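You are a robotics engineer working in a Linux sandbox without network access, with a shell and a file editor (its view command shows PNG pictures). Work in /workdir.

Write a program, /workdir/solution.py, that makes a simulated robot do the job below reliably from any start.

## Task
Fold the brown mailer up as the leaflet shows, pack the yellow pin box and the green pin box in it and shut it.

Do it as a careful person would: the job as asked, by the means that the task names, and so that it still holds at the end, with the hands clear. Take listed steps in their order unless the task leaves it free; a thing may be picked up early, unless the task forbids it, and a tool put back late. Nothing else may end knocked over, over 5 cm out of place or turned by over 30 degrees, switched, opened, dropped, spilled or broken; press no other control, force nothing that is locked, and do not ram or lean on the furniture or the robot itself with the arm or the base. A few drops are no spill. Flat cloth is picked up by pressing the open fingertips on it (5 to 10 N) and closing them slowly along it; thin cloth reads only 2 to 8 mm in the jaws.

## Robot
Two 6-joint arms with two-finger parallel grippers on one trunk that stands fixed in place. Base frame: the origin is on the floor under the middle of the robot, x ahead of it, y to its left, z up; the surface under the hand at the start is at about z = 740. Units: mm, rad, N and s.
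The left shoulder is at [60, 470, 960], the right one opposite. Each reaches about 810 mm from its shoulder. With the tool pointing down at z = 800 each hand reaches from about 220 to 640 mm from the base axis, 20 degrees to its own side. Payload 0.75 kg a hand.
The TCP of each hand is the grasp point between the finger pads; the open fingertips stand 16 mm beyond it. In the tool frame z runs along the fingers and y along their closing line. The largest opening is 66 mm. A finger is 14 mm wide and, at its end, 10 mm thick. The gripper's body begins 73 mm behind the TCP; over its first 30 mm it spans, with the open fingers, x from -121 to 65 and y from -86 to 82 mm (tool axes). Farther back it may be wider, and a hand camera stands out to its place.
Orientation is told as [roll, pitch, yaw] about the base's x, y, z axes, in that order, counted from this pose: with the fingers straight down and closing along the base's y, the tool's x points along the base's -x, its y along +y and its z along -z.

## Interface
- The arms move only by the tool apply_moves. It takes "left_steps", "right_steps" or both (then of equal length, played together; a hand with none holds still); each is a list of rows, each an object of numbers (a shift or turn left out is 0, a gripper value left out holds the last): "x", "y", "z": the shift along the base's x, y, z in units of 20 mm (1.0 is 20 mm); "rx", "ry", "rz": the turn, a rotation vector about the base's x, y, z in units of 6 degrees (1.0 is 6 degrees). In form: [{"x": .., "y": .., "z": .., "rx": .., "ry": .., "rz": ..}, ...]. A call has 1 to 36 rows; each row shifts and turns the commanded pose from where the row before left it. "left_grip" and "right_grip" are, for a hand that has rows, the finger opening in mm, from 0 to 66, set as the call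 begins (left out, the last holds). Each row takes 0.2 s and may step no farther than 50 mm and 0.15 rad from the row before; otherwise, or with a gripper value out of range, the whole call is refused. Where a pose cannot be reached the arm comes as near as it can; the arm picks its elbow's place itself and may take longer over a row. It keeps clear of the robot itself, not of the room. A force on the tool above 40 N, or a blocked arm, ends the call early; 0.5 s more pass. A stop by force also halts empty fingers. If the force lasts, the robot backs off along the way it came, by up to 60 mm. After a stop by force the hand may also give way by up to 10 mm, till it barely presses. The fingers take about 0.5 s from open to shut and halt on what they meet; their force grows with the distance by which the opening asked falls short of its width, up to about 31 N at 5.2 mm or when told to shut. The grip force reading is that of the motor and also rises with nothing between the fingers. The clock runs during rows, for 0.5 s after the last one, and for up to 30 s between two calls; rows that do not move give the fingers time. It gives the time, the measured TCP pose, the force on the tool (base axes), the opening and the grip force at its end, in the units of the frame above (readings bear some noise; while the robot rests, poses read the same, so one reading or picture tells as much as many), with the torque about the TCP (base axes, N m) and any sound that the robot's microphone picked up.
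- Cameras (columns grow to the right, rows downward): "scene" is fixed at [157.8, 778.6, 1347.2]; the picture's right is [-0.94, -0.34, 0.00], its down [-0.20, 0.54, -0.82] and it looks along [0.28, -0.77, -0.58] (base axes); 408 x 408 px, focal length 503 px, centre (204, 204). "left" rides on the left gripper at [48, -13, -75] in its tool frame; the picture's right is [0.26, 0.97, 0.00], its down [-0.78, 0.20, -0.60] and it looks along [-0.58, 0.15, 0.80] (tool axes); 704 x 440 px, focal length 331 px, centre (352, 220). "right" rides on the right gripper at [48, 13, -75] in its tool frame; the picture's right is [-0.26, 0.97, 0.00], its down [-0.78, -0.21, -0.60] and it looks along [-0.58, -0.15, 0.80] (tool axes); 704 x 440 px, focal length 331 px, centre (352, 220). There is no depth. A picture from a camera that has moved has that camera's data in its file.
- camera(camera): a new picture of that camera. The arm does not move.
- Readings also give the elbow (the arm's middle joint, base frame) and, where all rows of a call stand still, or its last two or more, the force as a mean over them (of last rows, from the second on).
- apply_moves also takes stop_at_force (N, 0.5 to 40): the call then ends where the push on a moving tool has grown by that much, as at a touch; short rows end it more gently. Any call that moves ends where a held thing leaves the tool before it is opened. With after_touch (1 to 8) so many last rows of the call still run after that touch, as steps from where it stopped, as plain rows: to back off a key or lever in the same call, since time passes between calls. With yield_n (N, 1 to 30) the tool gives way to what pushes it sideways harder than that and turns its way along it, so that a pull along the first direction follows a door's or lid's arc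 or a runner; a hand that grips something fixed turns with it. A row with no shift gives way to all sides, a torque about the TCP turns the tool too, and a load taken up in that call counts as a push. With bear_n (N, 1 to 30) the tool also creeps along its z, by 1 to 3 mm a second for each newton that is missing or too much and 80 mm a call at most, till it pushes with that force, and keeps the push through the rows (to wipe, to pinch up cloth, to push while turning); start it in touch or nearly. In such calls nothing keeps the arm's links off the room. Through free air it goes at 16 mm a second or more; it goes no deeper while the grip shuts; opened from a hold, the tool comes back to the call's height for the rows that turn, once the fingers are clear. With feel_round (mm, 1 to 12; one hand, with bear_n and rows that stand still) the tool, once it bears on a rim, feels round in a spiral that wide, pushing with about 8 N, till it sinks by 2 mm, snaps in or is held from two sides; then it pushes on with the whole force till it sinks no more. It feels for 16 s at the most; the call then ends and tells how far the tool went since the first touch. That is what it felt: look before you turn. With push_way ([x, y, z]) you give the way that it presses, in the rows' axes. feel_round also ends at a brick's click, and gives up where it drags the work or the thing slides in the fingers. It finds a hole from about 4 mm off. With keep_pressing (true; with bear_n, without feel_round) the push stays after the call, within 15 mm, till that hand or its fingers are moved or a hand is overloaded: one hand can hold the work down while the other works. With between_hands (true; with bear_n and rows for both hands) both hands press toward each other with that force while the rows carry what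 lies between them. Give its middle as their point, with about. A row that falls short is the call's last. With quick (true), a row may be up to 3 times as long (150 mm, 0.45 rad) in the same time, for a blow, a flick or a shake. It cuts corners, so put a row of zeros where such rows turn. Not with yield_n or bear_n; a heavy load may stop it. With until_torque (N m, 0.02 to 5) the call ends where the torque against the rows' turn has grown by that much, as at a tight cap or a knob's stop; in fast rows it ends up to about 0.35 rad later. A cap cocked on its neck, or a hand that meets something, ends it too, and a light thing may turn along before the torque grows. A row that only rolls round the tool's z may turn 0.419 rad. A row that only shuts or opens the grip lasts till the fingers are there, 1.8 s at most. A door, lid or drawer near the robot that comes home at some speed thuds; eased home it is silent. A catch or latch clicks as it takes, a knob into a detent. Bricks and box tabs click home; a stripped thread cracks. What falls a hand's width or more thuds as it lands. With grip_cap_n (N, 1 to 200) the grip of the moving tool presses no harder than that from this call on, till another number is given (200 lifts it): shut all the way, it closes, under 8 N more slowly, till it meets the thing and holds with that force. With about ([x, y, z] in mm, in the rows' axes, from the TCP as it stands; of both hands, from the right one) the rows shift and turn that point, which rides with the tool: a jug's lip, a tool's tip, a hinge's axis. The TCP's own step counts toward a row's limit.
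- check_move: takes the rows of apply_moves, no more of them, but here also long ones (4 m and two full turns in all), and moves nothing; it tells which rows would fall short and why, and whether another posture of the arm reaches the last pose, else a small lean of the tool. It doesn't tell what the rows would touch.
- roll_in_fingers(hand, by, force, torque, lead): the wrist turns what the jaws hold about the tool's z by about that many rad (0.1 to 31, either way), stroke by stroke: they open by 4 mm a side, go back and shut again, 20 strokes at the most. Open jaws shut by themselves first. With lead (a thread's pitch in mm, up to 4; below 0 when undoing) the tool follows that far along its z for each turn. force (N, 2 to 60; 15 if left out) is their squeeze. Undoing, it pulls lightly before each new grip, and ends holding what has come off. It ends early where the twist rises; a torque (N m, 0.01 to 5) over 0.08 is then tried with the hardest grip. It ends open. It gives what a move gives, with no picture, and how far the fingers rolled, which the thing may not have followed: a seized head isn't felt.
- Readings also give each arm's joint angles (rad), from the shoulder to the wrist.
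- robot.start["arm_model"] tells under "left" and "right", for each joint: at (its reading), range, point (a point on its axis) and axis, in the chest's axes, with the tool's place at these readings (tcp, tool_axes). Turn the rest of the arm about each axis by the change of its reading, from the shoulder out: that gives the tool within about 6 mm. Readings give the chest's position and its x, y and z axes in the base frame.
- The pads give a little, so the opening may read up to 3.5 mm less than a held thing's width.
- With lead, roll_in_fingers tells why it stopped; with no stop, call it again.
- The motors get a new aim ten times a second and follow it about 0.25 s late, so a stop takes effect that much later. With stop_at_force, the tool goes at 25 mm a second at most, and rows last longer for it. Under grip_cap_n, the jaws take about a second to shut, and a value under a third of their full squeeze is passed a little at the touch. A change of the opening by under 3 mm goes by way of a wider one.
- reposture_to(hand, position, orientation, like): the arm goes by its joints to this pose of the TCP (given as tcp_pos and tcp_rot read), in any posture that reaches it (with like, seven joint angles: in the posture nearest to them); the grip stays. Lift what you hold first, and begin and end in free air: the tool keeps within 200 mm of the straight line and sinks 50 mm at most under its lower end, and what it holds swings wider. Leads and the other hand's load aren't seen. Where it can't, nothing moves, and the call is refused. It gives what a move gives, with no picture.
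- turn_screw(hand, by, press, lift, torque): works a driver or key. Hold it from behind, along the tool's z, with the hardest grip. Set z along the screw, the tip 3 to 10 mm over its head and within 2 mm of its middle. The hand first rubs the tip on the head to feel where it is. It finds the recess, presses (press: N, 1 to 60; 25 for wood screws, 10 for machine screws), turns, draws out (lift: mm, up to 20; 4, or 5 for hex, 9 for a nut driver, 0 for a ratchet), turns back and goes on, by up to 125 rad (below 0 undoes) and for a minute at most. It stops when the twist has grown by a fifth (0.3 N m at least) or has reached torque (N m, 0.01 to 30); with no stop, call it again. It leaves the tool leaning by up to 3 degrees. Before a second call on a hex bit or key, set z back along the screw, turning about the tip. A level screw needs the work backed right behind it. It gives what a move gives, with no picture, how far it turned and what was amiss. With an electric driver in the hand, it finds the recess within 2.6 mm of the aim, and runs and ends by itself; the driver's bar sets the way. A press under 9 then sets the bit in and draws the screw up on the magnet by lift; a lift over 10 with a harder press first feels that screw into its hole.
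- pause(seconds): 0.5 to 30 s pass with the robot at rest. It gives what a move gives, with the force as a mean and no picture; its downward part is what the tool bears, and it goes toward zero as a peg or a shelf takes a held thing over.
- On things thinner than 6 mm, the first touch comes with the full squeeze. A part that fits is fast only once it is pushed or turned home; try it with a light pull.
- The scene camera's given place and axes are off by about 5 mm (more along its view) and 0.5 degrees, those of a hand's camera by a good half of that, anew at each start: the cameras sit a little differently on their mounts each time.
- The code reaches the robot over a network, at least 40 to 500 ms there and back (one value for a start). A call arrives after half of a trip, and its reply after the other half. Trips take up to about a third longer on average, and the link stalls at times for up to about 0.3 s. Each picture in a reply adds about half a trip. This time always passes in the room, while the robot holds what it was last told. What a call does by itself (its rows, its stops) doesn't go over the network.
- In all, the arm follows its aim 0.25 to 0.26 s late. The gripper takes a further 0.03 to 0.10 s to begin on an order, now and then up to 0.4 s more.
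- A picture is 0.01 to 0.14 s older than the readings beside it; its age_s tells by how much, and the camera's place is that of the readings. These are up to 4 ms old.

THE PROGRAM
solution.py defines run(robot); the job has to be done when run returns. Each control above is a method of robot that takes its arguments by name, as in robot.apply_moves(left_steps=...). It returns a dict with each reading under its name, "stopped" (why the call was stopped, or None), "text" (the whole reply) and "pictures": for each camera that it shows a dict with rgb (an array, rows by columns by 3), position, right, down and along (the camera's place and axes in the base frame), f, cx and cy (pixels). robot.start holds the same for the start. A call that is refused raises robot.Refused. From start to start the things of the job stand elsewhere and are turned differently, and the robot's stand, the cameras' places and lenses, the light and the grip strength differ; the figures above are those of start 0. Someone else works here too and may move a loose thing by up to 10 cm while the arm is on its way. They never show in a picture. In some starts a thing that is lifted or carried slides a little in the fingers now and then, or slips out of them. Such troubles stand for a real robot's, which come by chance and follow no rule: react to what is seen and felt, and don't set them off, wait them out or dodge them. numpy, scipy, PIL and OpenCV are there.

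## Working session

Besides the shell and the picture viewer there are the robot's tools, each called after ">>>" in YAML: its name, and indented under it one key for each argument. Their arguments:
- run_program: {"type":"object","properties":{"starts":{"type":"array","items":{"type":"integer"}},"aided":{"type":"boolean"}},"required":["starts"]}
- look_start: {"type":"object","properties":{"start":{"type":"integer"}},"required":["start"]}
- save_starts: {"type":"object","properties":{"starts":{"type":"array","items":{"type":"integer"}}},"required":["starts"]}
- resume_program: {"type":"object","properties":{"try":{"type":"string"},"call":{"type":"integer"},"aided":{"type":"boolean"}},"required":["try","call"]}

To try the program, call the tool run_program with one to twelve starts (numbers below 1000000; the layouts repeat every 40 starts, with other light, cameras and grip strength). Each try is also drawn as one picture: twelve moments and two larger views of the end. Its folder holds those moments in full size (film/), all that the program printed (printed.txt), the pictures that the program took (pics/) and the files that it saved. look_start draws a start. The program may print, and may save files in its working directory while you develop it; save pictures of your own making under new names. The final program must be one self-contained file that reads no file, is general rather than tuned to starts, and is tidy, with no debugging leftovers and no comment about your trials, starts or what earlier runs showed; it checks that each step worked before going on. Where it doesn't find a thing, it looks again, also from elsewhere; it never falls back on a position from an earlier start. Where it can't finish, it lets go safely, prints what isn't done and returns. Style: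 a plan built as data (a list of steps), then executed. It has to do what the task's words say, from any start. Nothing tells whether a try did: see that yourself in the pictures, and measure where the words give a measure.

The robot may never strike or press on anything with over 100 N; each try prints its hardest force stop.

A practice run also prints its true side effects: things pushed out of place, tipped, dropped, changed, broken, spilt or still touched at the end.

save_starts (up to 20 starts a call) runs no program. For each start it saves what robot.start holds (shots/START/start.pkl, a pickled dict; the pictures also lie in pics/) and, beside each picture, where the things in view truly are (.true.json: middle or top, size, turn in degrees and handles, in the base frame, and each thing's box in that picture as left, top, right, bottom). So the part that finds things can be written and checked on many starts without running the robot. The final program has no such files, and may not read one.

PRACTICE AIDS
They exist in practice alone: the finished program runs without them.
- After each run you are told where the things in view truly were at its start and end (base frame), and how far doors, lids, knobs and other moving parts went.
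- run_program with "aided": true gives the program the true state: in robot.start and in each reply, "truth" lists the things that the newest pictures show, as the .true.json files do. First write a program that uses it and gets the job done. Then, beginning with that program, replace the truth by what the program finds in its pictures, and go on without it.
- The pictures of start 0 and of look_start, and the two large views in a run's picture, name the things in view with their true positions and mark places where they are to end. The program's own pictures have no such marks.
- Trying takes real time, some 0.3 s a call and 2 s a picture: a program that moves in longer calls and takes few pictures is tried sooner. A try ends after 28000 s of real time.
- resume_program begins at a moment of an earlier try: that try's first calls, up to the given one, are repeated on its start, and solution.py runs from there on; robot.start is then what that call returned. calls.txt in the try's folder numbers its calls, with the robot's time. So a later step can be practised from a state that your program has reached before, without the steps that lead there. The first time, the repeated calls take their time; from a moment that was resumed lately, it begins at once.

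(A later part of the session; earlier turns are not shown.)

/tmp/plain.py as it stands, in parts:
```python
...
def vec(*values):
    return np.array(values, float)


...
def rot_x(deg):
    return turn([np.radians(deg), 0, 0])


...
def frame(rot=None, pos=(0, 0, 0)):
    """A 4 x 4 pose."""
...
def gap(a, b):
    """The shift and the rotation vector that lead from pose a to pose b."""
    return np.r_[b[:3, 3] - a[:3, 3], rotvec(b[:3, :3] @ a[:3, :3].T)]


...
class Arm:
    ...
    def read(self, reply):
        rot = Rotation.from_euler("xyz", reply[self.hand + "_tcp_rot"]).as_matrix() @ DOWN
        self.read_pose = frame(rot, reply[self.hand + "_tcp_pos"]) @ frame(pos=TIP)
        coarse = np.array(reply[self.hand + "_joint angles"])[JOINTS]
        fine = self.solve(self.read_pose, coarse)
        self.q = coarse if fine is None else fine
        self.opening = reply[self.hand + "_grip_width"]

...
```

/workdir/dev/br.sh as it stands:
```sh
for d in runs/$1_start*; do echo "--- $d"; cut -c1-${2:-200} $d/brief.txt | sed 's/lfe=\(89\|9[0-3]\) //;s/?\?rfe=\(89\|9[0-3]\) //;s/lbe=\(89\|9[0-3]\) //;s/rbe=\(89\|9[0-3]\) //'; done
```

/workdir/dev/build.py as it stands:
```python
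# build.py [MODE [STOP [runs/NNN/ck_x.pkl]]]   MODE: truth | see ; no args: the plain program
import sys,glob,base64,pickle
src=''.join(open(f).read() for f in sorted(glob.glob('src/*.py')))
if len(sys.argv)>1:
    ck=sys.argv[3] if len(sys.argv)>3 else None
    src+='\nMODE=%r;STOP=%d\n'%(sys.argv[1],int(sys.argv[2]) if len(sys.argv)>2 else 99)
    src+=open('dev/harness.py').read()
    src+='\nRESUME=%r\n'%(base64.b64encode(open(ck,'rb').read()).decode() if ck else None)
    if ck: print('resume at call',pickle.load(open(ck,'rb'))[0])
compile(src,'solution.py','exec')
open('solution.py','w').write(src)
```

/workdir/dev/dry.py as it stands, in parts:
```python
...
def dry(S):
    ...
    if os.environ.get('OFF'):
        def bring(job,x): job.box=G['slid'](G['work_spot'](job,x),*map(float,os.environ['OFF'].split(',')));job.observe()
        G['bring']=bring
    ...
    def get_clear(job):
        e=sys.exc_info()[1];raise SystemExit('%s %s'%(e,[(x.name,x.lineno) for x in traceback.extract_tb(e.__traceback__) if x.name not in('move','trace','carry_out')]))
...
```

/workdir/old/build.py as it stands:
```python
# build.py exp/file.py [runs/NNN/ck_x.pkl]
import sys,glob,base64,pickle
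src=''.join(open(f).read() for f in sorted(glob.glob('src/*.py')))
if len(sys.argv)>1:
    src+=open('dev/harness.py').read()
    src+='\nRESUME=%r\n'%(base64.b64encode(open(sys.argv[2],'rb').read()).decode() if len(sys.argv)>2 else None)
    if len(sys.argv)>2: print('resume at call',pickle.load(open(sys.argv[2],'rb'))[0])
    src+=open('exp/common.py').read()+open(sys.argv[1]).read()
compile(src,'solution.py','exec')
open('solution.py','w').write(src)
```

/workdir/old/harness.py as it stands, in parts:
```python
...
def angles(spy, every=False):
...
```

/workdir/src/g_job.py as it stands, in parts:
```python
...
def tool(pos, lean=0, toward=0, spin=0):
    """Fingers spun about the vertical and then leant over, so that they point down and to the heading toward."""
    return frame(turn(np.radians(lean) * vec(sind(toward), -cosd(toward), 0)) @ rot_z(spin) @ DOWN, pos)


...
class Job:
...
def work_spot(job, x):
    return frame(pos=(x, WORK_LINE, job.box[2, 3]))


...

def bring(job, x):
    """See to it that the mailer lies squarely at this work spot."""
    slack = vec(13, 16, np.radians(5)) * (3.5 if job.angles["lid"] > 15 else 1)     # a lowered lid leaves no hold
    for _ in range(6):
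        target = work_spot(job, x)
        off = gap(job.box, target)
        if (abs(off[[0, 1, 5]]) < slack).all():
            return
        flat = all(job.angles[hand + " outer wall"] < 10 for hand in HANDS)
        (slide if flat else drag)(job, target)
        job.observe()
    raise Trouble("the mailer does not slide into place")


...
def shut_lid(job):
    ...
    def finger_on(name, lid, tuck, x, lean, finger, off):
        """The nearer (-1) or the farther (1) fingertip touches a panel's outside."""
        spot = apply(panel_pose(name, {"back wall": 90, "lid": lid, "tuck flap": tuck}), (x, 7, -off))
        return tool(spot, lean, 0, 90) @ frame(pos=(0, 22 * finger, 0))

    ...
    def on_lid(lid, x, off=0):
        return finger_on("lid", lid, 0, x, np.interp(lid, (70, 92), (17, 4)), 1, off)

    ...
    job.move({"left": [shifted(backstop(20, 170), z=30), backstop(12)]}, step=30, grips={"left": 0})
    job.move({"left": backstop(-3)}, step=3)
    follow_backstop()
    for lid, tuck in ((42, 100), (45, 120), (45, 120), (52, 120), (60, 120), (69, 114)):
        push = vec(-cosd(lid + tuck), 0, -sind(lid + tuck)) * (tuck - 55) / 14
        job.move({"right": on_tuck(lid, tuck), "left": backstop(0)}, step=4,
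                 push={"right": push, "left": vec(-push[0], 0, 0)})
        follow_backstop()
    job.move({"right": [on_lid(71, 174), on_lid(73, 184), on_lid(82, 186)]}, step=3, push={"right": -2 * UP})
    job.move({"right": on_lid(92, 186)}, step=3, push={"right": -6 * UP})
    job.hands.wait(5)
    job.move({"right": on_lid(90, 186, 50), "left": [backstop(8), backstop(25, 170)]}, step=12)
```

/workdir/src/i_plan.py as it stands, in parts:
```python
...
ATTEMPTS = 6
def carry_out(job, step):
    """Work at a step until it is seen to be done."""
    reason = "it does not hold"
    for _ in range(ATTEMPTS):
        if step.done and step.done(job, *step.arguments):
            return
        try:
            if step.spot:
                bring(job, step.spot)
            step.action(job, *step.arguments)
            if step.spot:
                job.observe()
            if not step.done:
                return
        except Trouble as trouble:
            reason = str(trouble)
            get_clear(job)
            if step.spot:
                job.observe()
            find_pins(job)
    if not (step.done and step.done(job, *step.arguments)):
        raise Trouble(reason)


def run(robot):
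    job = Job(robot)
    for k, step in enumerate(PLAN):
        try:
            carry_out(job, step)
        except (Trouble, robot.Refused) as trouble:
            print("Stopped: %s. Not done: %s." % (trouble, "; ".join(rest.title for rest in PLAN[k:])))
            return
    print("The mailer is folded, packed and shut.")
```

```bash
cd /workdir && for s in 5 22 24 11; do echo "-- $s"; grep "^[0-9]* .* #[0-9]* t[0-9]* x\|^== [0-9]* .* #[0-9]* t" runs/061_start$s/log.txt | sed -e 's/^== //' | awk '{printf "%s:%s ", $1, $NF} END {print ""}'; grep -c "slide:\|drag:" runs/061_start$s/log.txt; done
```

```text
-- 5
0:M=(283,-135,741)/22/0 1:M=(283,-135,741)/22/0 3:M=(318,-26,742)/2/0 4:M=(305,-23,741)/-6/0 5:M=(419,-16,741)/4/0 6:M=(419,-16,741)/3/0 7:M=(420,-17,741)/4/0 8:M=(420,-18,741)/3/0 9:M=(421,-18,741)/3/0 10:M=(422,-19,741)/3/0 11:M=(423,-19,741)/3/0 12:M=(358,-16,741)/0/0 13:M=(358,-17,741)/0/0 14:M=(356,-12,741)/0/0 15:M=(355,-15,741)/-1/0 16:M=(354,-10,741)/-1/0 
16
-- 22
0:M=(380,-181,741)/-12/0 1:M=(380,-181,741)/-12/0 3:M=(318,-15,742)/-1/0 4:M=(304,-23,742)/-7/0 5:M=(418,-10,741)/9/0 6:M=(406,-14,742)/1/0 7:M=(405,-14,741)/2/0 8:M=(405,-15,741)/1/0 9:M=(406,-15,741)/1/0 10:M=(407,-17,741)/1/0 11:M=(408,-16,741)/1/0 12:M=(354,-8,741)/0/0 13:M=(353,-10,741)/0/0 14:M=(354,-5,741)/0/0 15:M=(356,-8,741)/-1/0 16:M=(358,-4,741)/-1/0 
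24
-- 24
0:M=(312,-47,741)/15/0 1:M=(312,-47,741)/15/0 3:M=(324,-18,742)/1/0 4:M=(306,-18,741)/0/0 5:M=(422,-14,741)/3/0 6:M=(423,-15,741)/2/0 7:M=(425,-15,741)/3/0 8:M=(426,-16,741)/3/0 9:M=(426,-14,741)/3/0 10:M=(427,-14,741)/3/0 11:M=(413,-21,741)/0/0 12:M=(359,-16,741)/0/0 13:M=(359,-19,741)/1/0 14:M=(360,-18,741)/0/0 15:M=(361,-19,741)/0/0 16:M=(362,-19,741)/0/0 17:M=(364,-15,741)/6/0 
10
-- 11
0:M=(352,0,741)/2/0 2:M=(352,0,741)/2/0 3:M=(323,-23,742)/-1/0 4:M=(308,-24,741)/-7/0 5:M=(427,-17,741)/7/0 6:M=(410,-25,741)/0/0 7:M=(412,-26,741)/1/0 8:M=(413,-27,741)/1/0 9:M=(412,-26,741)/1/0 10:M=(414,-27,741)/1/0 11:M=(416,-26,741)/1/0 12:M=(355,-17,741)/0/0 13:M=(355,-17,741)/0/0 14:M=(355,-15,741)/-1/0 15:M=(357,-17,741)/-2/0 16:M=(358,-15,741)/-2/0 
20
```

```bash
cd /workdir && python - <<'E'
import re
p='src/g_job.py';s=open(p).read()
s=s.replace('''(x, 7, -off))
        return tool(spot, lean, 0, 90) @ frame(pos=(0, 22 * finger, 0))''','''(x, 4, -off))
        return frame(rot_x(np.interp(lid, (0, 42), (14, 0))), spot) @ tool((0, 0, 0), lean, 0, 90) @ frame(
            pos=(0, 22 * finger, 0))''')
s=s.replace('''def bring(job, x):
    """See to it that the mailer lies squarely at this work spot."""
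    slack = vec(13, 16, np.radians(5)) * (3.5 if job.angles["lid"] > 15 else 1)     # a lowered lid leaves no hold
    for _ in range(6):
        target = work_spot(job, x)
        off = gap(job.box, target)
        if (abs(off[[0, 1, 5]]) < slack).all():''','''def bring(job, x, closely):
    """See to it that the mailer lies squarely at this work spot."""
    slack = vec(11, 14, np.radians(4.5)) * (4 if job.angles["lid"] > 15 else 1)     # a lowered lid leaves no hold
    for k in range(6):
        target = work_spot(job, x)
        off = gap(job.box, target)
        if (abs(off[[0, 1, 5]]) < slack * (0.5 if closely and k == 0 else 1)).all():''')
s=s.replace("on_lid(71, 174), on_lid(73, 184), on_lid(82, 186)","on_lid(73, 174), on_lid(76, 184), on_lid(83, 186)")
open(p,'w').write(s)
p='src/i_plan.py';s=open(p).read()
s=s.replace("    for _ in range(ATTEMPTS):","    for attempt in range(ATTEMPTS):").replace("bring(job, step.spot)","bring(job, step.spot, closely=attempt > 0)")
s=s.replace('''        except (Trouble, robot.Refused) as trouble:
''','''        except (Trouble, robot.Refused) as trouble:
            with suppress(Trouble, robot.Refused):
                get_clear(job)
''')
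open(p,'w').write(s)
p='dev/dry.py';s=open(p).read()
s=s.replace("def bring(job,x):","def bring(job,x,closely):")
open(p,'w').write(s)
E
for o in 11,14,4.5 -11,14,4.5 11,-14,-4.5; do echo "== $o"; OFF=$o python dev/dry.py -c 38 | grep -v WARN; done; python dev/build.py see 99 runs/061_start11/ck_17.pkl
```

```text
== 11,14,4.5
38 ok t585 n260 parky[312. 270.] parkg[ 312. -280.] 
== -11,14,4.5
38 ok t585 n260 parky[312. 270.] parkg[ 312. -280.] 
== 11,-14,-4.5
38 ok t587 n260 parky[312. 270.] parkg[ 312. -280.] 
resume at call 365
```

>>> resume_program:
  try: "061_start11"
  call: 365
  aided: true

```text
start 11: the program ran to its end; ended at 789 s after 53 calls; force stops 0; side effects: none; picture: runs/062_start11/film.png
truly, at the start (base frame, mm): brown mailer middle [352.0, 0.0, 741.0], turned -88.0 degrees; yellow pin box middle [477.0, 322.0, 748.0], turned 151.0 degrees; brown mailer inside top [356.0, 0.0, 743.0], turned -88.0 degrees; green pin box middle [354.0, -289.0, 748.0], turned -131.0 degrees; brown mailer left outer wall middle [348.0, 121.0, 741.0], turned to -0.0 degrees (shut 90.0, open 0.0); brown mailer left wall top middle [347.0, 152.0, 741.0], turned to -0.0 degrees (shut 90.0, open 0.0); brown mailer left inner wall middle [346.0, 182.0, 741.0], turned to -0.0 degrees (shut 90.0, open 0.0); brown mailer left front ear middle [271.0, 110.0, 741.0], turned to -0.0 degrees (shut 90.0, open 0.0); brown mailer left back ear middle [426.0, 115.0, 741.0], turned to 0.0 degrees (shut 90.0, open 0.0); brown mailer front wall middle [273.0, -2.0, 741.0], turned to 0.0 degrees (shut 90.0, open 0.0); brown mailer back wall middle [431.0, 2.0, 741.0], turned to -0.0 degrees (shut 90.0, open 0.0); brown mailer left lid wing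 middle [506.0, 107.0, 741.0], turned to 0.0 degrees (shut 90.0, open 0.0); brown mailer right outer wall middle [356.0, -121.0, 741.0], turned to -0.0 degrees (shut 90.0, open 0.0); brown mailer right wall top middle [356.0, -152.0, 741.0], turned to -0.0 degrees (shut 90.0, open 0.0); brown mailer right front ear middle [278.0, -115.0, 741.0], turned to -0.0 degrees (shut 90.0, open 0.0); brown mailer right inner wall middle [357.0, -182.0, 741.0], turned to -0.0 degrees (shut 90.0, open 0.0)
truly, at the end (base frame, mm): brown mailer middle [446.0, 96.0, 742.0], turned -135.0 degrees; yellow pin box middle [371.0, 1.0, 751.0], turned -6.0 degrees; brown mailer inside top [449.0, 93.0, 743.0], turned -135.0 degrees; green pin box middle [359.0, -64.0, 751.0], turned 0.0 degrees; brown mailer left front ear middle [471.0, 230.0, 742.0], turned to 1.0 degrees (shut 90.0, open 0.0); brown mailer left lid wing middle [583.0, 103.0, 839.0], turned to 3.4 degrees (shut 90.0, open 0.0); brown mailer left inner wall middle [575.0, 224.0, 742.0], turned to -0.0 degrees (shut 90.0, open 0.0); brown mailer left wall top middle [553.0, 203.0, 742.0], turned to 0.2 degrees (shut 90.0, open 0.0); brown mailer left outer wall middle [532.0, 182.0, 742.0], turned to 0.5 degrees (shut 90.0, open 0.0); brown mailer left back ear middle [536.0, 131.0, 774.0], turned to 93.0 degrees (shut 90.0, open 0.0); brown mailer front wall middle [390.0, 152.0, 742.0], turned to 0.4 degrees (shut 90.0, open 0.0); brown mailer right lid wing middle [442.0, -44.0, 837.0], turned to -11.3 degrees (shut 90.0, open 0.0); brown mailer tuck flap middle [535.0, 7.0, 904.0], turned to 0.1 degrees (shut 90.0, open 0.0); brown mailer lid middle [511.0, 31.0, 838.0], turned to -6.9 degrees (shut 90.0, open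 0.0); brown mailer back wall middle [489.0, 53.0, 768.0], turned to 70.1 degrees (shut 90.0, open 0.0); brown mailer right back ear middle [414.0, -30.0, 764.0], turned to -18.1 degrees (shut 90.0, open 0.0)
truly, parts that move: brown mailer left outer wall turns from 90 (shut) to 0 (open) degrees: -0 at the start, -0.1 to 1.6 on the way, 0.5 at the end; brown mailer left wall top turns from 90 (shut) to 0 (open) degrees: -0 at the start, -0 to 0.9 on the way, 0.2 at the end; brown mailer left inner wall turns from 90 (shut) to 0 (open) degrees: -0 at the start, -0 to -0 on the way, -0 at the end; brown mailer left front ear turns from 90 (shut) to 0 (open) degrees: -0 at the start, -0 to 1.5 on the way, 1 at the end; brown mailer left back ear turns from 90 (shut) to 0 (open) degrees: 0 at the start, -40.7 to 172 on the way, 93 at the end; brown mailer front wall turns from 90 (shut) to 0 (open) degrees: 0 at the start, 0 to 0.5 on the way, 0.4 at the end; brown mailer back wall turns from 90 (shut) to 0 (open) degrees: -0 at the start, -0 to 149.8 on the way, 70.1 at the end; brown mailer left lid wing turns from 90 (shut) to 0 (open) degrees: 0 at the start, -33.4 to 24.1 on the way, 3.4 at the end
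FAILED 17 shut the lid the mailer is not to be seen
```

```bash
cd /workdir && python dev/build.py see
```

```text
(no output)
```

>>> run_program:
  starts: [45,62,51,54,43,69]
  aided: true

```text
start 45: the program ran to its end; ended at 898 s after 413 calls; force stops 0; side effects: none; picture: runs/063_start45/film.png
truly, at the start (base frame, mm): brown mailer middle [283.0, -135.0, 741.0], turned -68.0 degrees; yellow pin box middle [443.0, 101.0, 748.0], turned -19.0 degrees; brown mailer inside top [287.0, -134.0, 743.0], turned -68.0 degrees; green pin box middle [270.0, -427.0, 748.0], turned -149.0 degrees; brown mailer left back ear middle [313.0, -2.0, 741.0], turned to 0.0 degrees (shut 90.0, open 0.0); brown mailer left outer wall middle [238.0, -23.0, 741.0], turned to -0.0 degrees (shut 90.0, open 0.0); brown mailer left wall top middle [226.0, 6.0, 741.0], turned to -0.0 degrees (shut 90.0, open 0.0); brown mailer left inner wall middle [215.0, 33.0, 741.0], turned to -0.0 degrees (shut 90.0, open 0.0); brown mailer left lid wing middle [390.0, 19.0, 741.0], turned to 0.0 degrees (shut 90.0, open 0.0); brown mailer back wall middle [357.0, -105.0, 741.0], turned to -0.0 degrees (shut 90.0, open 0.0); brown mailer left front ear middle [169.0, -60.0, 741.0], turned to -0.0 degrees (shut 90.0, open 0.0); brown mailer lid middle [428.0, -76.0, 741.0], turned to -0.0 degrees (shut 90.0, open 0.0); brown mailer front wall middle [210.0, -165.0, 741.0], turned to 0.0 degrees (shut 90.0, open 0.0); brown mailer right inner wall middle [352.0, -303.0, 741.0], turned to -0.0 degrees (shut 90.0, open 0.0); brown mailer right wall top middle [341.0, -276.0, 741.0], turned to -0.0 degrees (shut 90.0, open 0.0); brown mailer tuck flap middle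 [496.0, -48.0, 741.0], turned to -0.0 degrees (shut 90.0, open 0.0)
truly, at the end (base frame, mm): brown mailer middle [341.0, -14.0, 741.0], turned -90.0 degrees; brown mailer left wall top middle [341.0, 76.0, 797.0], turned to 79.8 degrees (shut 90.0, open 0.0); brown mailer right wall top middle [341.0, -105.0, 797.0], turned to 79.7 degrees (shut 90.0, open 0.0); brown mailer left outer wall middle [341.0, 79.0, 769.0], turned to 89.6 degrees (shut 90.0, open 0.0); brown mailer left inner wall middle [341.0, 72.0, 771.0], turned to 99.4 degrees (shut 90.0, open 0.0); brown mailer right outer wall middle [341.0, -108.0, 769.0], turned to 89.6 degrees (shut 90.0, open 0.0); brown mailer right inner wall middle [341.0, -101.0, 771.0], turned to 99.4 degrees (shut 90.0, open 0.0); brown mailer lid middle [343.0, -14.0, 794.0], turned to 93.6 degrees (shut 90.0, open 0.0); brown mailer front wall middle [289.0, -14.0, 769.0], turned to 89.8 degrees (shut 90.0, open 0.0); brown mailer tuck flap middle [293.0, -14.0, 768.0], turned to 85.7 degrees (shut 90.0, open 0.0); brown mailer back wall middle [393.0, -15.0, 769.0], turned to 89.1 degrees (shut 90.0, open 0.0); leaflet middle [711.0, -91.0, 873.0], turned -89.0 degrees
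truly, parts that move: brown mailer left back ear turns from 90 (shut) to 0 (open) degrees: 0 at the start, -36 to 172 on the way, 89.4 at the end; brown mailer left outer wall turns from 90 (shut) to 0 (open) degrees: -0 at the start, -0.1 to 90.6 on the way, 89.6 at the end; brown mailer left wall top turns from 90 (shut) to 0 (open) degrees: -0 at the start, -0 to 99 on the way, 79.8 at the end; brown mailer left inner wall turns from 90 (shut) to 0 (open) degrees: -0 at the start, -0 to 113.7 on the way, 99.4 at the end; brown mailer left lid wing turns from 90 (shut) to 0 (open) degrees: 0 at the start, -27.7 to 172 on the way, 100.4 at the end; brown mailer back wall turns from 90 (shut) to 0 (open) degrees: -0 at the start, -0 to 148.8 on the way, 89.1 at the end; brown mailer left front ear turns from 90 (shut) to 0 (open) degrees: -0 at the start, -43.4 to 172 on the way, 89.4 at the end; brown mailer lid turns from 90 (shut) to 0 (open) degrees: -0 at the start, -22.6 to 94.1 on the way, 93.6 at the end
DONE

start 62: the program ran to its end; ended at 856 s after 426 calls; force stops 0; side effects: none; picture: runs/063_start62/film.png
truly, at the start (base frame, mm): brown mailer middle [380.0, -181.0, 741.0], turned -102.0 degrees; yellow pin box middle [381.0, 189.0, 748.0], turned -129.0 degrees; brown mailer inside top [384.0, -182.0, 743.0], turned -102.0 degrees; green pin box middle [576.0, -444.0, 748.0], turned 150.0 degrees; brown mailer left front ear middle [328.0, -55.0, 741.0], turned to -0.0 degrees (shut 90.0, open 0.0); brown mailer left wall top middle [412.0, -33.0, 741.0], turned to -0.0 degrees (shut 90.0, open 0.0); brown mailer left inner wall middle [419.0, -4.0, 741.0], turned to -0.0 degrees (shut 90.0, open 0.0); brown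 mailer left outer wall middle [406.0, -63.0, 741.0], turned to -0.0 degrees (shut 90.0, open 0.0); brown mailer front wall middle [303.0, -165.0, 741.0], turned to 0.0 degrees (shut 90.0, open 0.0); brown mailer left back ear middle [480.0, -88.0, 741.0], turned to 0.0 degrees (shut 90.0, open 0.0); brown mailer right back ear middle [432.0, -308.0, 741.0], turned to 0.0 degrees (shut 90.0, open 0.0); brown mailer right wall top middle [348.0, -330.0, 741.0], turned to -0.0 degrees (shut 90.0, open 0.0); brown mailer right inner wall middle [342.0, -359.0, 741.0], turned to -0.0 degrees (shut 90.0, open 0.0); brown mailer right outer wall middle [354.0, -300.0, 741.0], turned to -0.0 degrees (shut 90.0, open 0.0); brown mailer right lid wing middle [512.0, -314.0, 741.0], turned to 0.0 degrees (shut 90.0, open 0.0); brown mailer back wall middle [458.0, -198.0, 741.0], turned to -0.0 degrees (shut 90.0, open 0.0)
truly, at the end (base frame, mm): brown mailer middle [332.0, -6.0, 741.0], turned -90.0 degrees; brown mailer right wall top middle [332.0, -96.0, 797.0], turned to 80.6 degrees (shut 90.0, open 0.0); brown mailer left wall top middle [332.0, 85.0, 797.0], turned to 78.1 degrees (shut 90.0, open 0.0); brown mailer left outer wall middle [332.0, 88.0, 769.0], turned to 89.6 degrees (shut 90.0, open 0.0); brown mailer right outer wall middle [332.0, -99.0, 769.0], turned to 89.6 degrees (shut 90.0, open 0.0); brown mailer left inner wall middle [332.0, 81.0, 771.0], turned to 101.0 degrees (shut 90.0, open 0.0); brown mailer right inner wall middle [332.0, -92.0, 771.0], turned to 98.6 degrees (shut 90.0, open 0.0); brown mailer right lid wing middle [331.0, -84.0, 778.0], turned to 100.1 degrees (shut 90.0, open 0.0); brown mailer left lid wing middle [331.0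, 73.0, 778.0], turned to 100.0 degrees (shut 90.0, open 0.0); brown mailer lid middle [332.0, -6.0, 798.0], turned to 87.0 degrees (shut 90.0, open 0.0); brown mailer tuck flap middle [283.0, -6.0, 775.0], turned to 92.5 degrees (shut 90.0, open 0.0); brown mailer front wall middle [280.0, -6.0, 769.0], turned to 89.1 degrees (shut 90.0, open 0.0); brown mailer back wall middle [383.0, -6.0, 769.0], turned to 91.4 degrees (shut 90.0, open 0.0); leaflet middle [752.0, -137.0, 873.0], turned -87.0 degrees
truly, parts that move: brown mailer left front ear turns from 90 (shut) to 0 (open) degrees: -0 at the start, -32.2 to 172 on the way, 89.5 at the end; brown mailer left wall top turns from 90 (shut) to 0 (open) degrees: -0 at the start, -0 to 90.4 on the way, 78.1 at the end; brown mailer left inner wall turns from 90 (shut) to 0 (open) degrees: -0 at the start, -0 to 117.3 on the way, 101 at the end; brown mailer left outer wall turns from 90 (shut) to 0 (open) degrees: -0 at the start, -0.1 to 90.7 on the way, 89.6 at the end; brown mailer front wall turns from 90 (shut) to 0 (open) degrees: 0 at the start, 0 to 142 on the way, 89.1 at the end; brown mailer left back ear turns from 90 (shut) to 0 (open) degrees: 0 at the start, -35.8 to 172 on the way, 89.5 at the end; brown mailer right back ear turns from 90 (shut) to 0 (open) degrees: 0 at the start, -34.8 to 172 on the way, 89.5 at the end; brown mailer right wall top turns from 90 (shut) to 0 (open) degrees: -0 at the start, -0 to 99.4 on the way, 80.6 at the end
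DONE

start 51: the program ran to its end; ended at 701 s after 386 calls; force stops 0; side effects: none; picture: runs/063_start51/film.png
truly, at the start (base frame, mm): brown mailer middle [352.0, 0.0, 741.0], turned -88.0 degrees; yellow pin box middle [477.0, 322.0, 748.0], turned 151.0 degrees; brown mailer inside top [356.0, 0.0, 743.0], turned -88.0 degrees; green pin box middle [354.0, -289.0, 748.0], turned -131.0 degrees; brown mailer right outer wall middle [356.0, -121.0, 741.0], turned to -0.0 degrees (shut 90.0, open 0.0); brown mailer right wall top middle [356.0, -152.0, 741.0], turned to -0.0 degrees (shut 90.0, open 0.0); brown mailer right front ear middle [278.0, -115.0, 741.0], turned to -0.0 degrees (shut 90.0, open 0.0); brown mailer right inner wall middle [357.0, -182.0, 741.0], turned to -0.0 degrees (shut 90.0, open 0.0); brown mailer right back ear middle [433.0, -110.0, 741.0], turned to 0.0 degrees (shut 90.0, open 0.0); brown mailer left inner wall middle [346.0, 182.0, 741.0], turned to -0.0 degrees (shut 90.0, open 0.0); brown mailer left wall top middle [347.0, 152.0, 741.0], turned to -0.0 degrees (shut 90.0, open 0.0); brown mailer left outer wall middle [348.0, 121.0, 741.0], turned to -0.0 degrees (shut 90.0, open 0.0); brown mailer front wall middle [273.0, -2.0, 741.0], turned to 0.0 degrees (shut 90.0, open 0.0); brown mailer left back ear middle [426.0, 115.0, 741.0], turned to 0.0 degrees (shut 90.0, open 0.0); brown mailer back wall middle [431.0, 2.0, 741.0], turned to -0.0 degrees (shut 90.0, open 0.0); brown mailer left front ear middle [271.0, 110.0, 741.0], turned to -0.0 degrees (shut 90.0, open 0.0)
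truly, at the end (base frame, mm): brown mailer middle [342.0, -18.0, 741.0], turned -90.0 degrees; brown mailer right wall top middle [342.0, -109.0, 797.0], turned to 79.1 degrees (shut 90.0, open 0.0); brown mailer left wall top middle [342.0, 72.0, 797.0], turned to 79.6 degrees (shut 90.0, open 0.0); brown mailer right outer wall middle [342.0, -112.0, 769.0], turned to 89.6 degrees (shut 90.0, open 0.0); brown mailer right inner wall middle [342.0, -105.0, 771.0], turned to 100.0 degrees (shut 90.0, open 0.0); brown mailer right lid wing middle [341.0, -97.0, 778.0], turned to 99.8 degrees (shut 90.0, open 0.0); brown mailer left outer wall middle [342.0, 75.0, 769.0], turned to 89.6 degrees (shut 90.0, open 0.0); brown mailer left inner wall middle [342.0, 68.0, 771.0], turned to 99.5 degrees (shut 90.0, open 0.0); brown mailer left lid wing middle [341.0, 60.0, 778.0], turned to 99.7 degrees (shut 90.0, open 0.0); brown mailer lid middle [342.0, -18.0, 798.0], turned to 86.9 degrees (shut 90.0, open 0.0); brown mailer tuck flap middle [293.0, -19.0, 775.0], turned to 92.6 degrees (shut 90.0, open 0.0); brown mailer front wall middle [290.0, -19.0, 769.0], turned to 89.1 degrees (shut 90.0, open 0.0); brown mailer back wall middle [393.0, -18.0, 769.0], turned to 91.4 degrees (shut 90.0, open 0.0); leaflet middle [709.0, -13.0, 873.0], turned -89.0 degrees
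truly, parts that move: brown mailer right outer wall turns from 90 (shut) to 0 (open) degrees: -0 at the start, -0.1 to 90.5 on the way, 89.6 at the end; brown mailer right wall top turns from 90 (shut) to 0 (open) degrees: -0 at the start, -0 to 99.2 on the way, 79.1 at the end; brown mailer right front ear turns from 90 (shut) to 0 (open) degrees: -0 at the start, -38.5 to 172 on the way, 89.4 at the end; brown mailer right inner wall turns from 90 (shut) to 0 (open) degrees: -0 at the start, -0.1 to 114.5 on the way, 100 at the end; brown mailer right back ear turns from 90 (shut) to 0 (open) degrees: 0 at the start, -32.6 to 172 on the way, 89.5 at the end; brown mailer left inner wall turns from 90 (shut) to 0 (open) degrees: -0 at the start, -0 to 114.6 on the way, 99.5 at the end; brown mailer left wall top turns from 90 (shut) to 0 (open) degrees: -0 at the start, -0 to 99.5 on the way, 79.6 at the end; brown mailer left outer wall turns from 90 (shut) to 0 (open) degrees: -0 at the start, -0.1 to 90.5 on the way, 89.6 at the end
DONE

start 54: the program ran to its end; ended at 59 s after 42 calls; force stops 0; side effects: pm green on the floor; pm green was dropped, not set down; picture: runs/063_start54/film.png
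truly, at the start (base frame, mm): brown mailer middle [411.0, 76.0, 741.0], turned -39.0 degrees; yellow pin box middle [302.0, 333.0, 748.0], turned -161.0 degrees; brown mailer inside top [413.0, 79.0, 743.0], turned -39.0 degrees; green pin box middle [596.0, -169.0, 748.0], turned -3.0 degrees; brown mailer left back ear middle [373.0, 207.0, 741.0], turned to 0.0 degrees (shut 90.0, open 0.0); brown mailer left outer wall middle [317.0, 152.0, 741.0], turned to -0.0 degrees (shut 90.0, open 0.0); brown mailer left wall top middle [293.0, 172.0, 741.0], turned to -0.0 degrees (shut 90.0, open 0.0); brown mailer left lid wing middle [431.0, 262.0, 741.0], turned to 0.0 degrees (shut 90.0, open 0.0); brown mailer left inner wall middle [270.0, 191.0, 741.0], turned to -0.0 degrees (shut 90.0, open 0.0); brown mailer back wall middle [461.0, 137.0, 741.0], turned to -0.0 degrees (shut 90.0, open 0.0); brown mailer lid middle [510.0, 197.0, 741.0], turned to -0.0 degrees (shut 90.0, open 0.0); brown mailer left front ear middle [275.0, 87.0, 741.0], turned to -0.0 degrees (shut 90.0, open 0.0); brown mailer front wall middle [361.0, 15.0, 741.0], turned to 0.0 degrees (shut 90.0, open 0.0); brown mailer tuck flap middle [556.0, 254.0, 741.0], turned to -0.0 degrees (shut 90.0, open 0.0); brown mailer right back ear middle [547.0, 65.0, 741.0], turned to 0.0 degrees (shut 90.0, open 0.0); brown mailer right lid wing middle [589.0, 133.0, 741.0], turned to 0.0 degrees (shut 90.0, open 0.0)
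truly, at the end (base frame, mm): brown mailer middle [411.0, 76.0, 741.0], turned -39.0 degrees; yellow pin box middle [302.0, 333.0, 748.0], turned -161.0 degrees; green pin box middle [304.0, -283.0, 8.0], turned 178.0 degrees; brown mailer left lid wing middle [431.0, 262.0, 741.0], turned to 0.0 degrees (shut 90.0, open 0.0); brown mailer tuck flap middle [556.0, 254.0, 741.0], turned to -0.0 degrees (shut 90.0, open 0.0); leaflet middle [707.0, 349.0, 873.0], turned -44.0 degrees; brown mailer lid middle [510.0, 197.0, 741.0], turned to -0.0 degrees (shut 90.0, open 0.0); brown mailer back wall middle [461.0, 137.0, 741.0], turned to -0.0 degrees (shut 90.0, open 0.0); brown mailer right lid wing middle [589.0, 133.0, 741.0], turned to 0.0 degrees (shut 90.0, open 0.0); brown mailer left inner wall middle [270.0, 191.0, 741.0], turned to -0.0 degrees (shut 90.0, open 0.0); brown mailer right back ear middle [547.0, 65.0, 741.0], turned to 0.0 degrees (shut 90.0, open 0.0); brown mailer right front ear middle [449.0, -55.0, 741.0], turned to -0.0 degrees (shut 90.0, open 0.0); brown mailer right inner wall middle [552.0, -39.0, 741.0], turned to -0.0 degrees (shut 90.0, open 0.0); brown mailer right wall top middle [529.0, -20.0, 741.0], turned to -0.0 degrees (shut 90.0, open 0.0); brown mailer right outer wall middle [505.0, -1.0, 741.0], turned to -0.0 degrees (shut 90.0, open 0.0); brown mailer front wall middle [361.0, 15.0, 741.0], turned to 0.0 degrees (shut 90.0, open 0.0)
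truly, parts that move: brown mailer left back ear turns from 90 (shut) to 0 (open) degrees: 0 at the start, 0 to 0 on the way, 0 at the end; brown mailer left outer wall turns from 90 (shut) to 0 (open) degrees: -0 at the start, -0 to -0 on the way, -0 at the end; brown mailer left wall top turns from 90 (shut) to 0 (open) degrees: -0 at the start, -0 to -0 on the way, -0 at the end; brown mailer left lid wing turns from 90 (shut) to 0 (open) degrees: 0 at the start, 0 to 0 on the way, 0 at the end; brown mailer left inner wall turns from 90 (shut) to 0 (open) degrees: -0 at the start, -0 to -0 on the way, -0 at the end; brown mailer back wall turns from 90 (shut) to 0 (open) degrees: -0 at the start, -0 to -0 on the way, -0 at the end; brown mailer lid turns from 90 (shut) to 0 (open) degrees: -0 at the start, -0 to -0 on the way, -0 at the end; brown mailer left front ear turns from 90 (shut) to 0 (open) degrees: -0 at the start, -0 to -0 on the way, -0 at the end
FAILED 2 move the green pin box aside the green pin box is nowhere to be seen

start 43: the program ran to its end; ended at 756 s after 395 calls; force stops 1, the hardest at 50 N; side effects: none; picture: runs/063_start43/film.png
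truly, at the start (base frame, mm): brown mailer middle [325.0, 134.0, 741.0], turned -120.0 degrees; yellow pin box middle [266.0, 378.0, 748.0], turned 89.0 degrees; brown mailer inside top [329.0, 132.0, 743.0], turned -120.0 degrees; green pin box middle [414.0, -302.0, 748.0], turned -163.0 degrees; brown mailer right back ear middle [337.0, -2.0, 741.0], turned to 0.0 degrees (shut 90.0, open 0.0); brown mailer right lid wing middle [411.0, -32.0, 741.0], turned to 0.0 degrees (shut 90.0, open 0.0); brown mailer right outer wall middle [265.0, 29.0, 741.0], turned to -0.0 degrees (shut 90.0, open 0.0); brown mailer right wall top middle [250.0, 2.0, 741.0], turned to -0.0 degrees (shut 90.0, open 0.0); brown mailer right inner wall middle [235.0, -24.0, 741.0], turned to -0.0 degrees (shut 90.0, open 0.0); brown mailer back wall middle [394.0, 95.0, 741.0], turned to -0.0 degrees (shut 90.0, open 0.0); brown mailer lid middle [461.0, 57.0, 741.0], turned to -0.0 degrees (shut 90.0, open 0.0); brown mailer right front ear middle [202.0, 75.0, 741.0], turned to -0.0 degrees (shut 90.0, open 0.0); brown mailer tuck flap middle [525.0, 20.0, 741.0], turned to -0.0 degrees (shut 90.0, open 0.0); brown mailer front wall middle [257.0, 173.0, 741.0], turned to 0.0 degrees (shut 90.0, open 0.0); brown mailer left lid wing middle [512.0, 145.0, 741.0], turned to 0.0 degrees (shut 90.0, open 0.0); brown mailer left back ear middle [448.0, 194.0, 741.0], turned to 0.0 degrees (shut 90.0, open 0.0)
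truly, at the end (base frame, mm): brown mailer middle [320.0, -19.0, 741.0], turned -91.0 degrees; brown mailer left wall top middle [321.0, 71.0, 797.0], turned to 79.6 degrees (shut 90.0, open 0.0); brown mailer right wall top middle [318.0, -109.0, 797.0], turned to 80.5 degrees (shut 90.0, open 0.0); brown mailer left outer wall middle [321.0, 75.0, 769.0], turned to 89.6 degrees (shut 90.0, open 0.0); brown mailer right outer wall middle [318.0, -112.0, 769.0], turned to 89.6 degrees (shut 90.0, open 0.0); brown mailer left lid wing middle [320.0, 62.0, 778.0], turned to 93.3 degrees (shut 90.0, open 0.0); brown mailer left inner wall middle [321.0, 68.0, 771.0], turned to 99.6 degrees (shut 90.0, open 0.0); brown mailer right lid wing middle [318.0, -100.0, 778.0], turned to 93.3 degrees (shut 90.0, open 0.0); brown mailer right inner wall middle [318.0, -105.0, 771.0], turned to 98.7 degrees (shut 90.0, open 0.0); brown mailer lid middle [320.0, -19.0, 798.0], turned to 86.9 degrees (shut 90.0, open 0.0); brown mailer tuck flap middle [271.0, -18.0, 775.0], turned to 92.6 degrees (shut 90.0, open 0.0); brown mailer back wall middle [370.0, -19.0, 769.0], turned to 91.4 degrees (shut 90.0, open 0.0); brown mailer front wall middle [268.0, -18.0, 769.0], turned to 89.1 degrees (shut 90.0, open 0.0); leaflet middle [707.0, 78.0, 873.0], turned -92.0 degrees
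truly, parts that move: brown mailer right back ear turns from 90 (shut) to 0 (open) degrees: 0 at the start, -32.2 to 172 on the way, 89.5 at the end; brown mailer right lid wing turns from 90 (shut) to 0 (open) degrees: 0 at the start, -33 to 172 on the way, 93.3 at the end; brown mailer right outer wall turns from 90 (shut) to 0 (open) degrees: -0 at the start, -0.1 to 90.5 on the way, 89.6 at the end; brown mailer right wall top turns from 90 (shut) to 0 (open) degrees: -0 at the start, -0.3 to 99.1 on the way, 80.5 at the end; brown mailer right inner wall turns from 90 (shut) to 0 (open) degrees: -0 at the start, -0 to 113.3 on the way, 98.7 at the end; brown mailer back wall turns from 90 (shut) to 0 (open) degrees: -0 at the start, -0 to 148.4 on the way, 91.4 at the end; brown mailer lid turns from 90 (shut) to 0 (open) degrees: -0 at the start, -22.8 to 87.2 on the way, 86.9 at the end; brown mailer right front ear turns from 90 (shut) to 0 (open) degrees: -0 at the start, -25.7 to 172 on the way, 89.5 at the end
DONE

start 69: the program ran to its end; ended at 725 s after 428 calls; force stops 1, the hardest at 40 N; side effects: none; picture: runs/063_start69/film.png
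truly, at the start (base frame, mm): brown mailer middle [327.0, -52.0, 741.0], turned -96.0 degrees; yellow pin box middle [390.0, 252.0, 748.0], turned -65.0 degrees; brown mailer inside top [331.0, -53.0, 743.0], turned -96.0 degrees; green pin box middle [435.0, -332.0, 748.0], turned -122.0 degrees; brown mailer left outer wall middle [339.0, 68.0, 741.0], turned to -0.0 degrees (shut 90.0, open 0.0); brown mailer left wall top middle [342.0, 99.0, 741.0], turned to -0.0 degrees (shut 90.0, open 0.0); brown mailer left inner wall middle [345.0, 129.0, 741.0], turned to -0.0 degrees (shut 90.0, open 0.0); brown mailer left back ear middle [416.0, 52.0, 741.0], turned to 0.0 degrees (shut 90.0, open 0.0); brown mailer left front ear middle [261.0, 67.0, 741.0], turned to -0.0 degrees (shut 90.0, open 0.0); brown mailer right back ear middle [394.0, -172.0, 741.0], turned to 0.0 degrees (shut 90.0, open 0.0); brown mailer right wall top middle [313.0, -204.0, 741.0], turned to -0.0 degrees (shut 90.0, open 0.0); brown mailer right outer wall middle [316.0, -173.0, 741.0], turned to -0.0 degrees (shut 90.0, open 0.0); brown mailer right inner wall middle [310.0, -233.0, 741.0], turned to -0.0 degrees (shut 90.0, open 0.0); brown mailer back wall middle [406.0, -60.0, 741.0], turned to -0.0 degrees (shut 90.0, open 0.0); brown mailer front wall middle [249.0, -45.0, 741.0], turned to 0.0 degrees (shut 90.0, open 0.0); brown mailer left lid wing middle [494.0, 34.0, 741.0], turned to 0.0 degrees (shut 90.0, open 0.0)
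truly, at the end (base frame, mm): brown mailer middle [333.0, -13.0, 741.0], turned -89.0 degrees; brown mailer left wall top middle [332.0, 77.0, 797.0], turned to 79.8 degrees (shut 90.0, open 0.0); brown mailer right wall top middle [334.0, -103.0, 797.0], turned to 79.2 degrees (shut 90.0, open 0.0); brown mailer left outer wall middle [332.0, 80.0, 769.0], turned to 89.6 degrees (shut 90.0, open 0.0); brown mailer right outer wall middle [335.0, -107.0, 769.0], turned to 89.6 degrees (shut 90.0, open 0.0); brown mailer left inner wall middle [332.0, 73.0, 771.0], turned to 99.3 degrees (shut 90.0, open 0.0); brown mailer right inner wall middle [334.0, -100.0, 771.0], turned to 99.9 degrees (shut 90.0, open 0.0); brown mailer lid middle [333.0, -13.0, 794.0], turned to 91.2 degrees (shut 90.0, open 0.0); brown mailer front wall middle [281.0, -14.0, 769.0], turned to 88.9 degrees (shut 90.0, open 0.0); brown mailer back wall middle [384.0, -12.0, 769.0], turned to 91.4 degrees (shut 90.0, open 0.0); leaflet middle [704.0, 24.0, 873.0], turned -90.0 degrees
truly, parts that move: brown mailer left outer wall turns from 90 (shut) to 0 (open) degrees: -0 at the start, -0.1 to 90.5 on the way, 89.6 at the end; brown mailer left wall top turns from 90 (shut) to 0 (open) degrees: -0 at the start, -0 to 99.5 on the way, 79.8 at the end; brown mailer left inner wall turns from 90 (shut) to 0 (open) degrees: -0 at the start, -0 to 114.5 on the way, 99.3 at the end; brown mailer left back ear turns from 90 (shut) to 0 (open) degrees: 0 at the start, -29.3 to 172 on the way, 89.5 at the end; brown mailer left front ear turns from 90 (shut) to 0 (open) degrees: -0 at the start, -46.1 to 172 on the way, 89.4 at the end; brown mailer right back ear turns from 90 (shut) to 0 (open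) degrees: 0 at the start, -29.3 to 172 on the way, 89.5 at the end; brown mailer right wall top turns from 90 (shut) to 0 (open) degrees: -0 at the start, -0 to 99 on the way, 79.2 at the end; brown mailer right outer wall turns from 90 (shut) to 0 (open) degrees: -0 at the start, -0.1 to 90.5 on the way, 89.6 at the end
DONE
```

```bash
cd /workdir; bash dev/br.sh 063 | cut -c1-260
```

```text
--- runs/063_start43
#20 STOP stopped in row 1 (left hand): the force on the tool passed its limit a
4 d the back wall up #103 t200 x1 ?B=88 lbe=-17 rbe=-16 lw=-12 rw=-2 M=(317,-11,741)/-13/0
5  the front wall up #142 t305 x1 ?F=87 ?B=83 lfe=-24 rfe=-11 lbe=-17 rbe=-16 lw=-12 rw=-3 M=(413,-15,741)/0/0
#331 fit err (-0.8,2.7) -0.0 q0.94 B:87/91
17 shut the lid #395 t755 x1 ?F=89 ?B=91 ?L=87 ?T=93 lo=90 lt=80 li=100 ro=90 rt=80 ri=99 lw=93 rw=93 M=(320,-19,741)/-1/0
--- runs/063_start45
4 d the back wall up #92 t212 x1 ?B=88 lbe=-18 rbe=-18 lw=-13 rw=2 M=(318,-27,741)/-5/0
5  the front wall up #131 t322 x1 ?F=90 ?B=82 lfe=-23 rfe=-22 lbe=-17 rbe=-17 lw=-13 rw=2 M=(423,-14,741)/4/0
17 shut the lid #413 t897 x2 ?F=90 ?B=89 ?L=94 ?T=86 lo=90 lt=80 li=99 ro=90 rt=80 ri=99 lw=100 rw=101 M=(341,-14,741)/0/0
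--- runs/063_start51
4 d the back wall up #99 t179 x1 ?B=89 ?L=-3 lbe=-19 rbe=-16 lw=-15 M=(323,-27,741)/-5/0
5  the front wall up #138 t277 x1 ?F=89 ?B=82 lfe=-19 rfe=-19 lbe=-19 rbe=-16 lw=-15 M=(425,-17,741)/5/0
17 shut the lid #386 t700 x1 ?F=89 ?B=91 ?L=87 ?T=93 lo=90 lt=80 li=100 ro=90 rt=79 ri=100 lw=100 rw=100 M=(342,-18,741)/0/0
--- runs/063_start54
#21 HEARD thud
#23 no green pin
#23 TROUBLE the green pin box is not where it should be ['park:1548', 'see_pin:1588']  M=(411,76,741)/51/0
#30 no green pin
#34 no green pin
#38 no green pin
#42 no green pin
FAILED 2 move the green pin box aside the green pin box is nowhere to be seen
--- runs/063_start62
4 d the back wall up #99 t210 x1 ?B=89 ?L=-2 lbe=-18 rbe=-17 rw=3 M=(316,-22,741)/-6/0
5  the front wall up #138 t318 x1 ?F=85 ?B=82 lfe=-15 rfe=-5 lbe=-18 rbe=-17 rw=3 M=(431,-9,742)/8/0
#303 TROUBLE the yellow pin box has slipped out ['pack:1573', 'carry:1516'] F=90 B=84 ?lo=90 lt=78 li=101 ?ro=90 rt=79 ri=100 lw=2 ?rw=2 M=(350,-16,741)/1/0
12 the yellow pin box #331 t666 x2 ?F=90 ?B=84 lo=90 lt=79 li=100 ro=90 rt=79 ri=100 lw=2 rw=2 M=(350,-8,741)/1/0
17 shut the lid #426 t855 x1 F=89 B=91 L=87 T=92 ???lo=90 lt=78 li=101 ro=90 rt=81 ri=99 lw=100 rw=100 M=(332,-6,741)/0/0
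--- runs/063_start69
4 d the back wall up #101 t174 x1 ?B=87 lbe=-14 rbe=-14 lw=-15 rw=4 M=(315,-17,741)/-6/0
5  the front wall up #140 t268 x1 ?F=88 ?B=82 lfe=-24 rfe=-13 lbe=-14 rbe=-14 lw=-14 rw=4 M=(421,-11,742)/3/0
#386 STOP stopped in row 13 (right hand): the force on the tool passed its limit
#386 TROUBLE a move was stopped: stopped in row 13 (right hand): the force on the tool passed its limit ['shut_lid:1439'] F=91 B=90 L=2 T=116 lo=90 lt=80 li=99 ?ro=90 ?rt=
17 shut the lid #428 t725 x2 ?F=89 ?B=91 L=91 ?T=88 ?lo=90 lt=80 li=99 ro=90 rt=79 ri=100 lw=100 rw=100 M=(333,-13,741)/1/0
```

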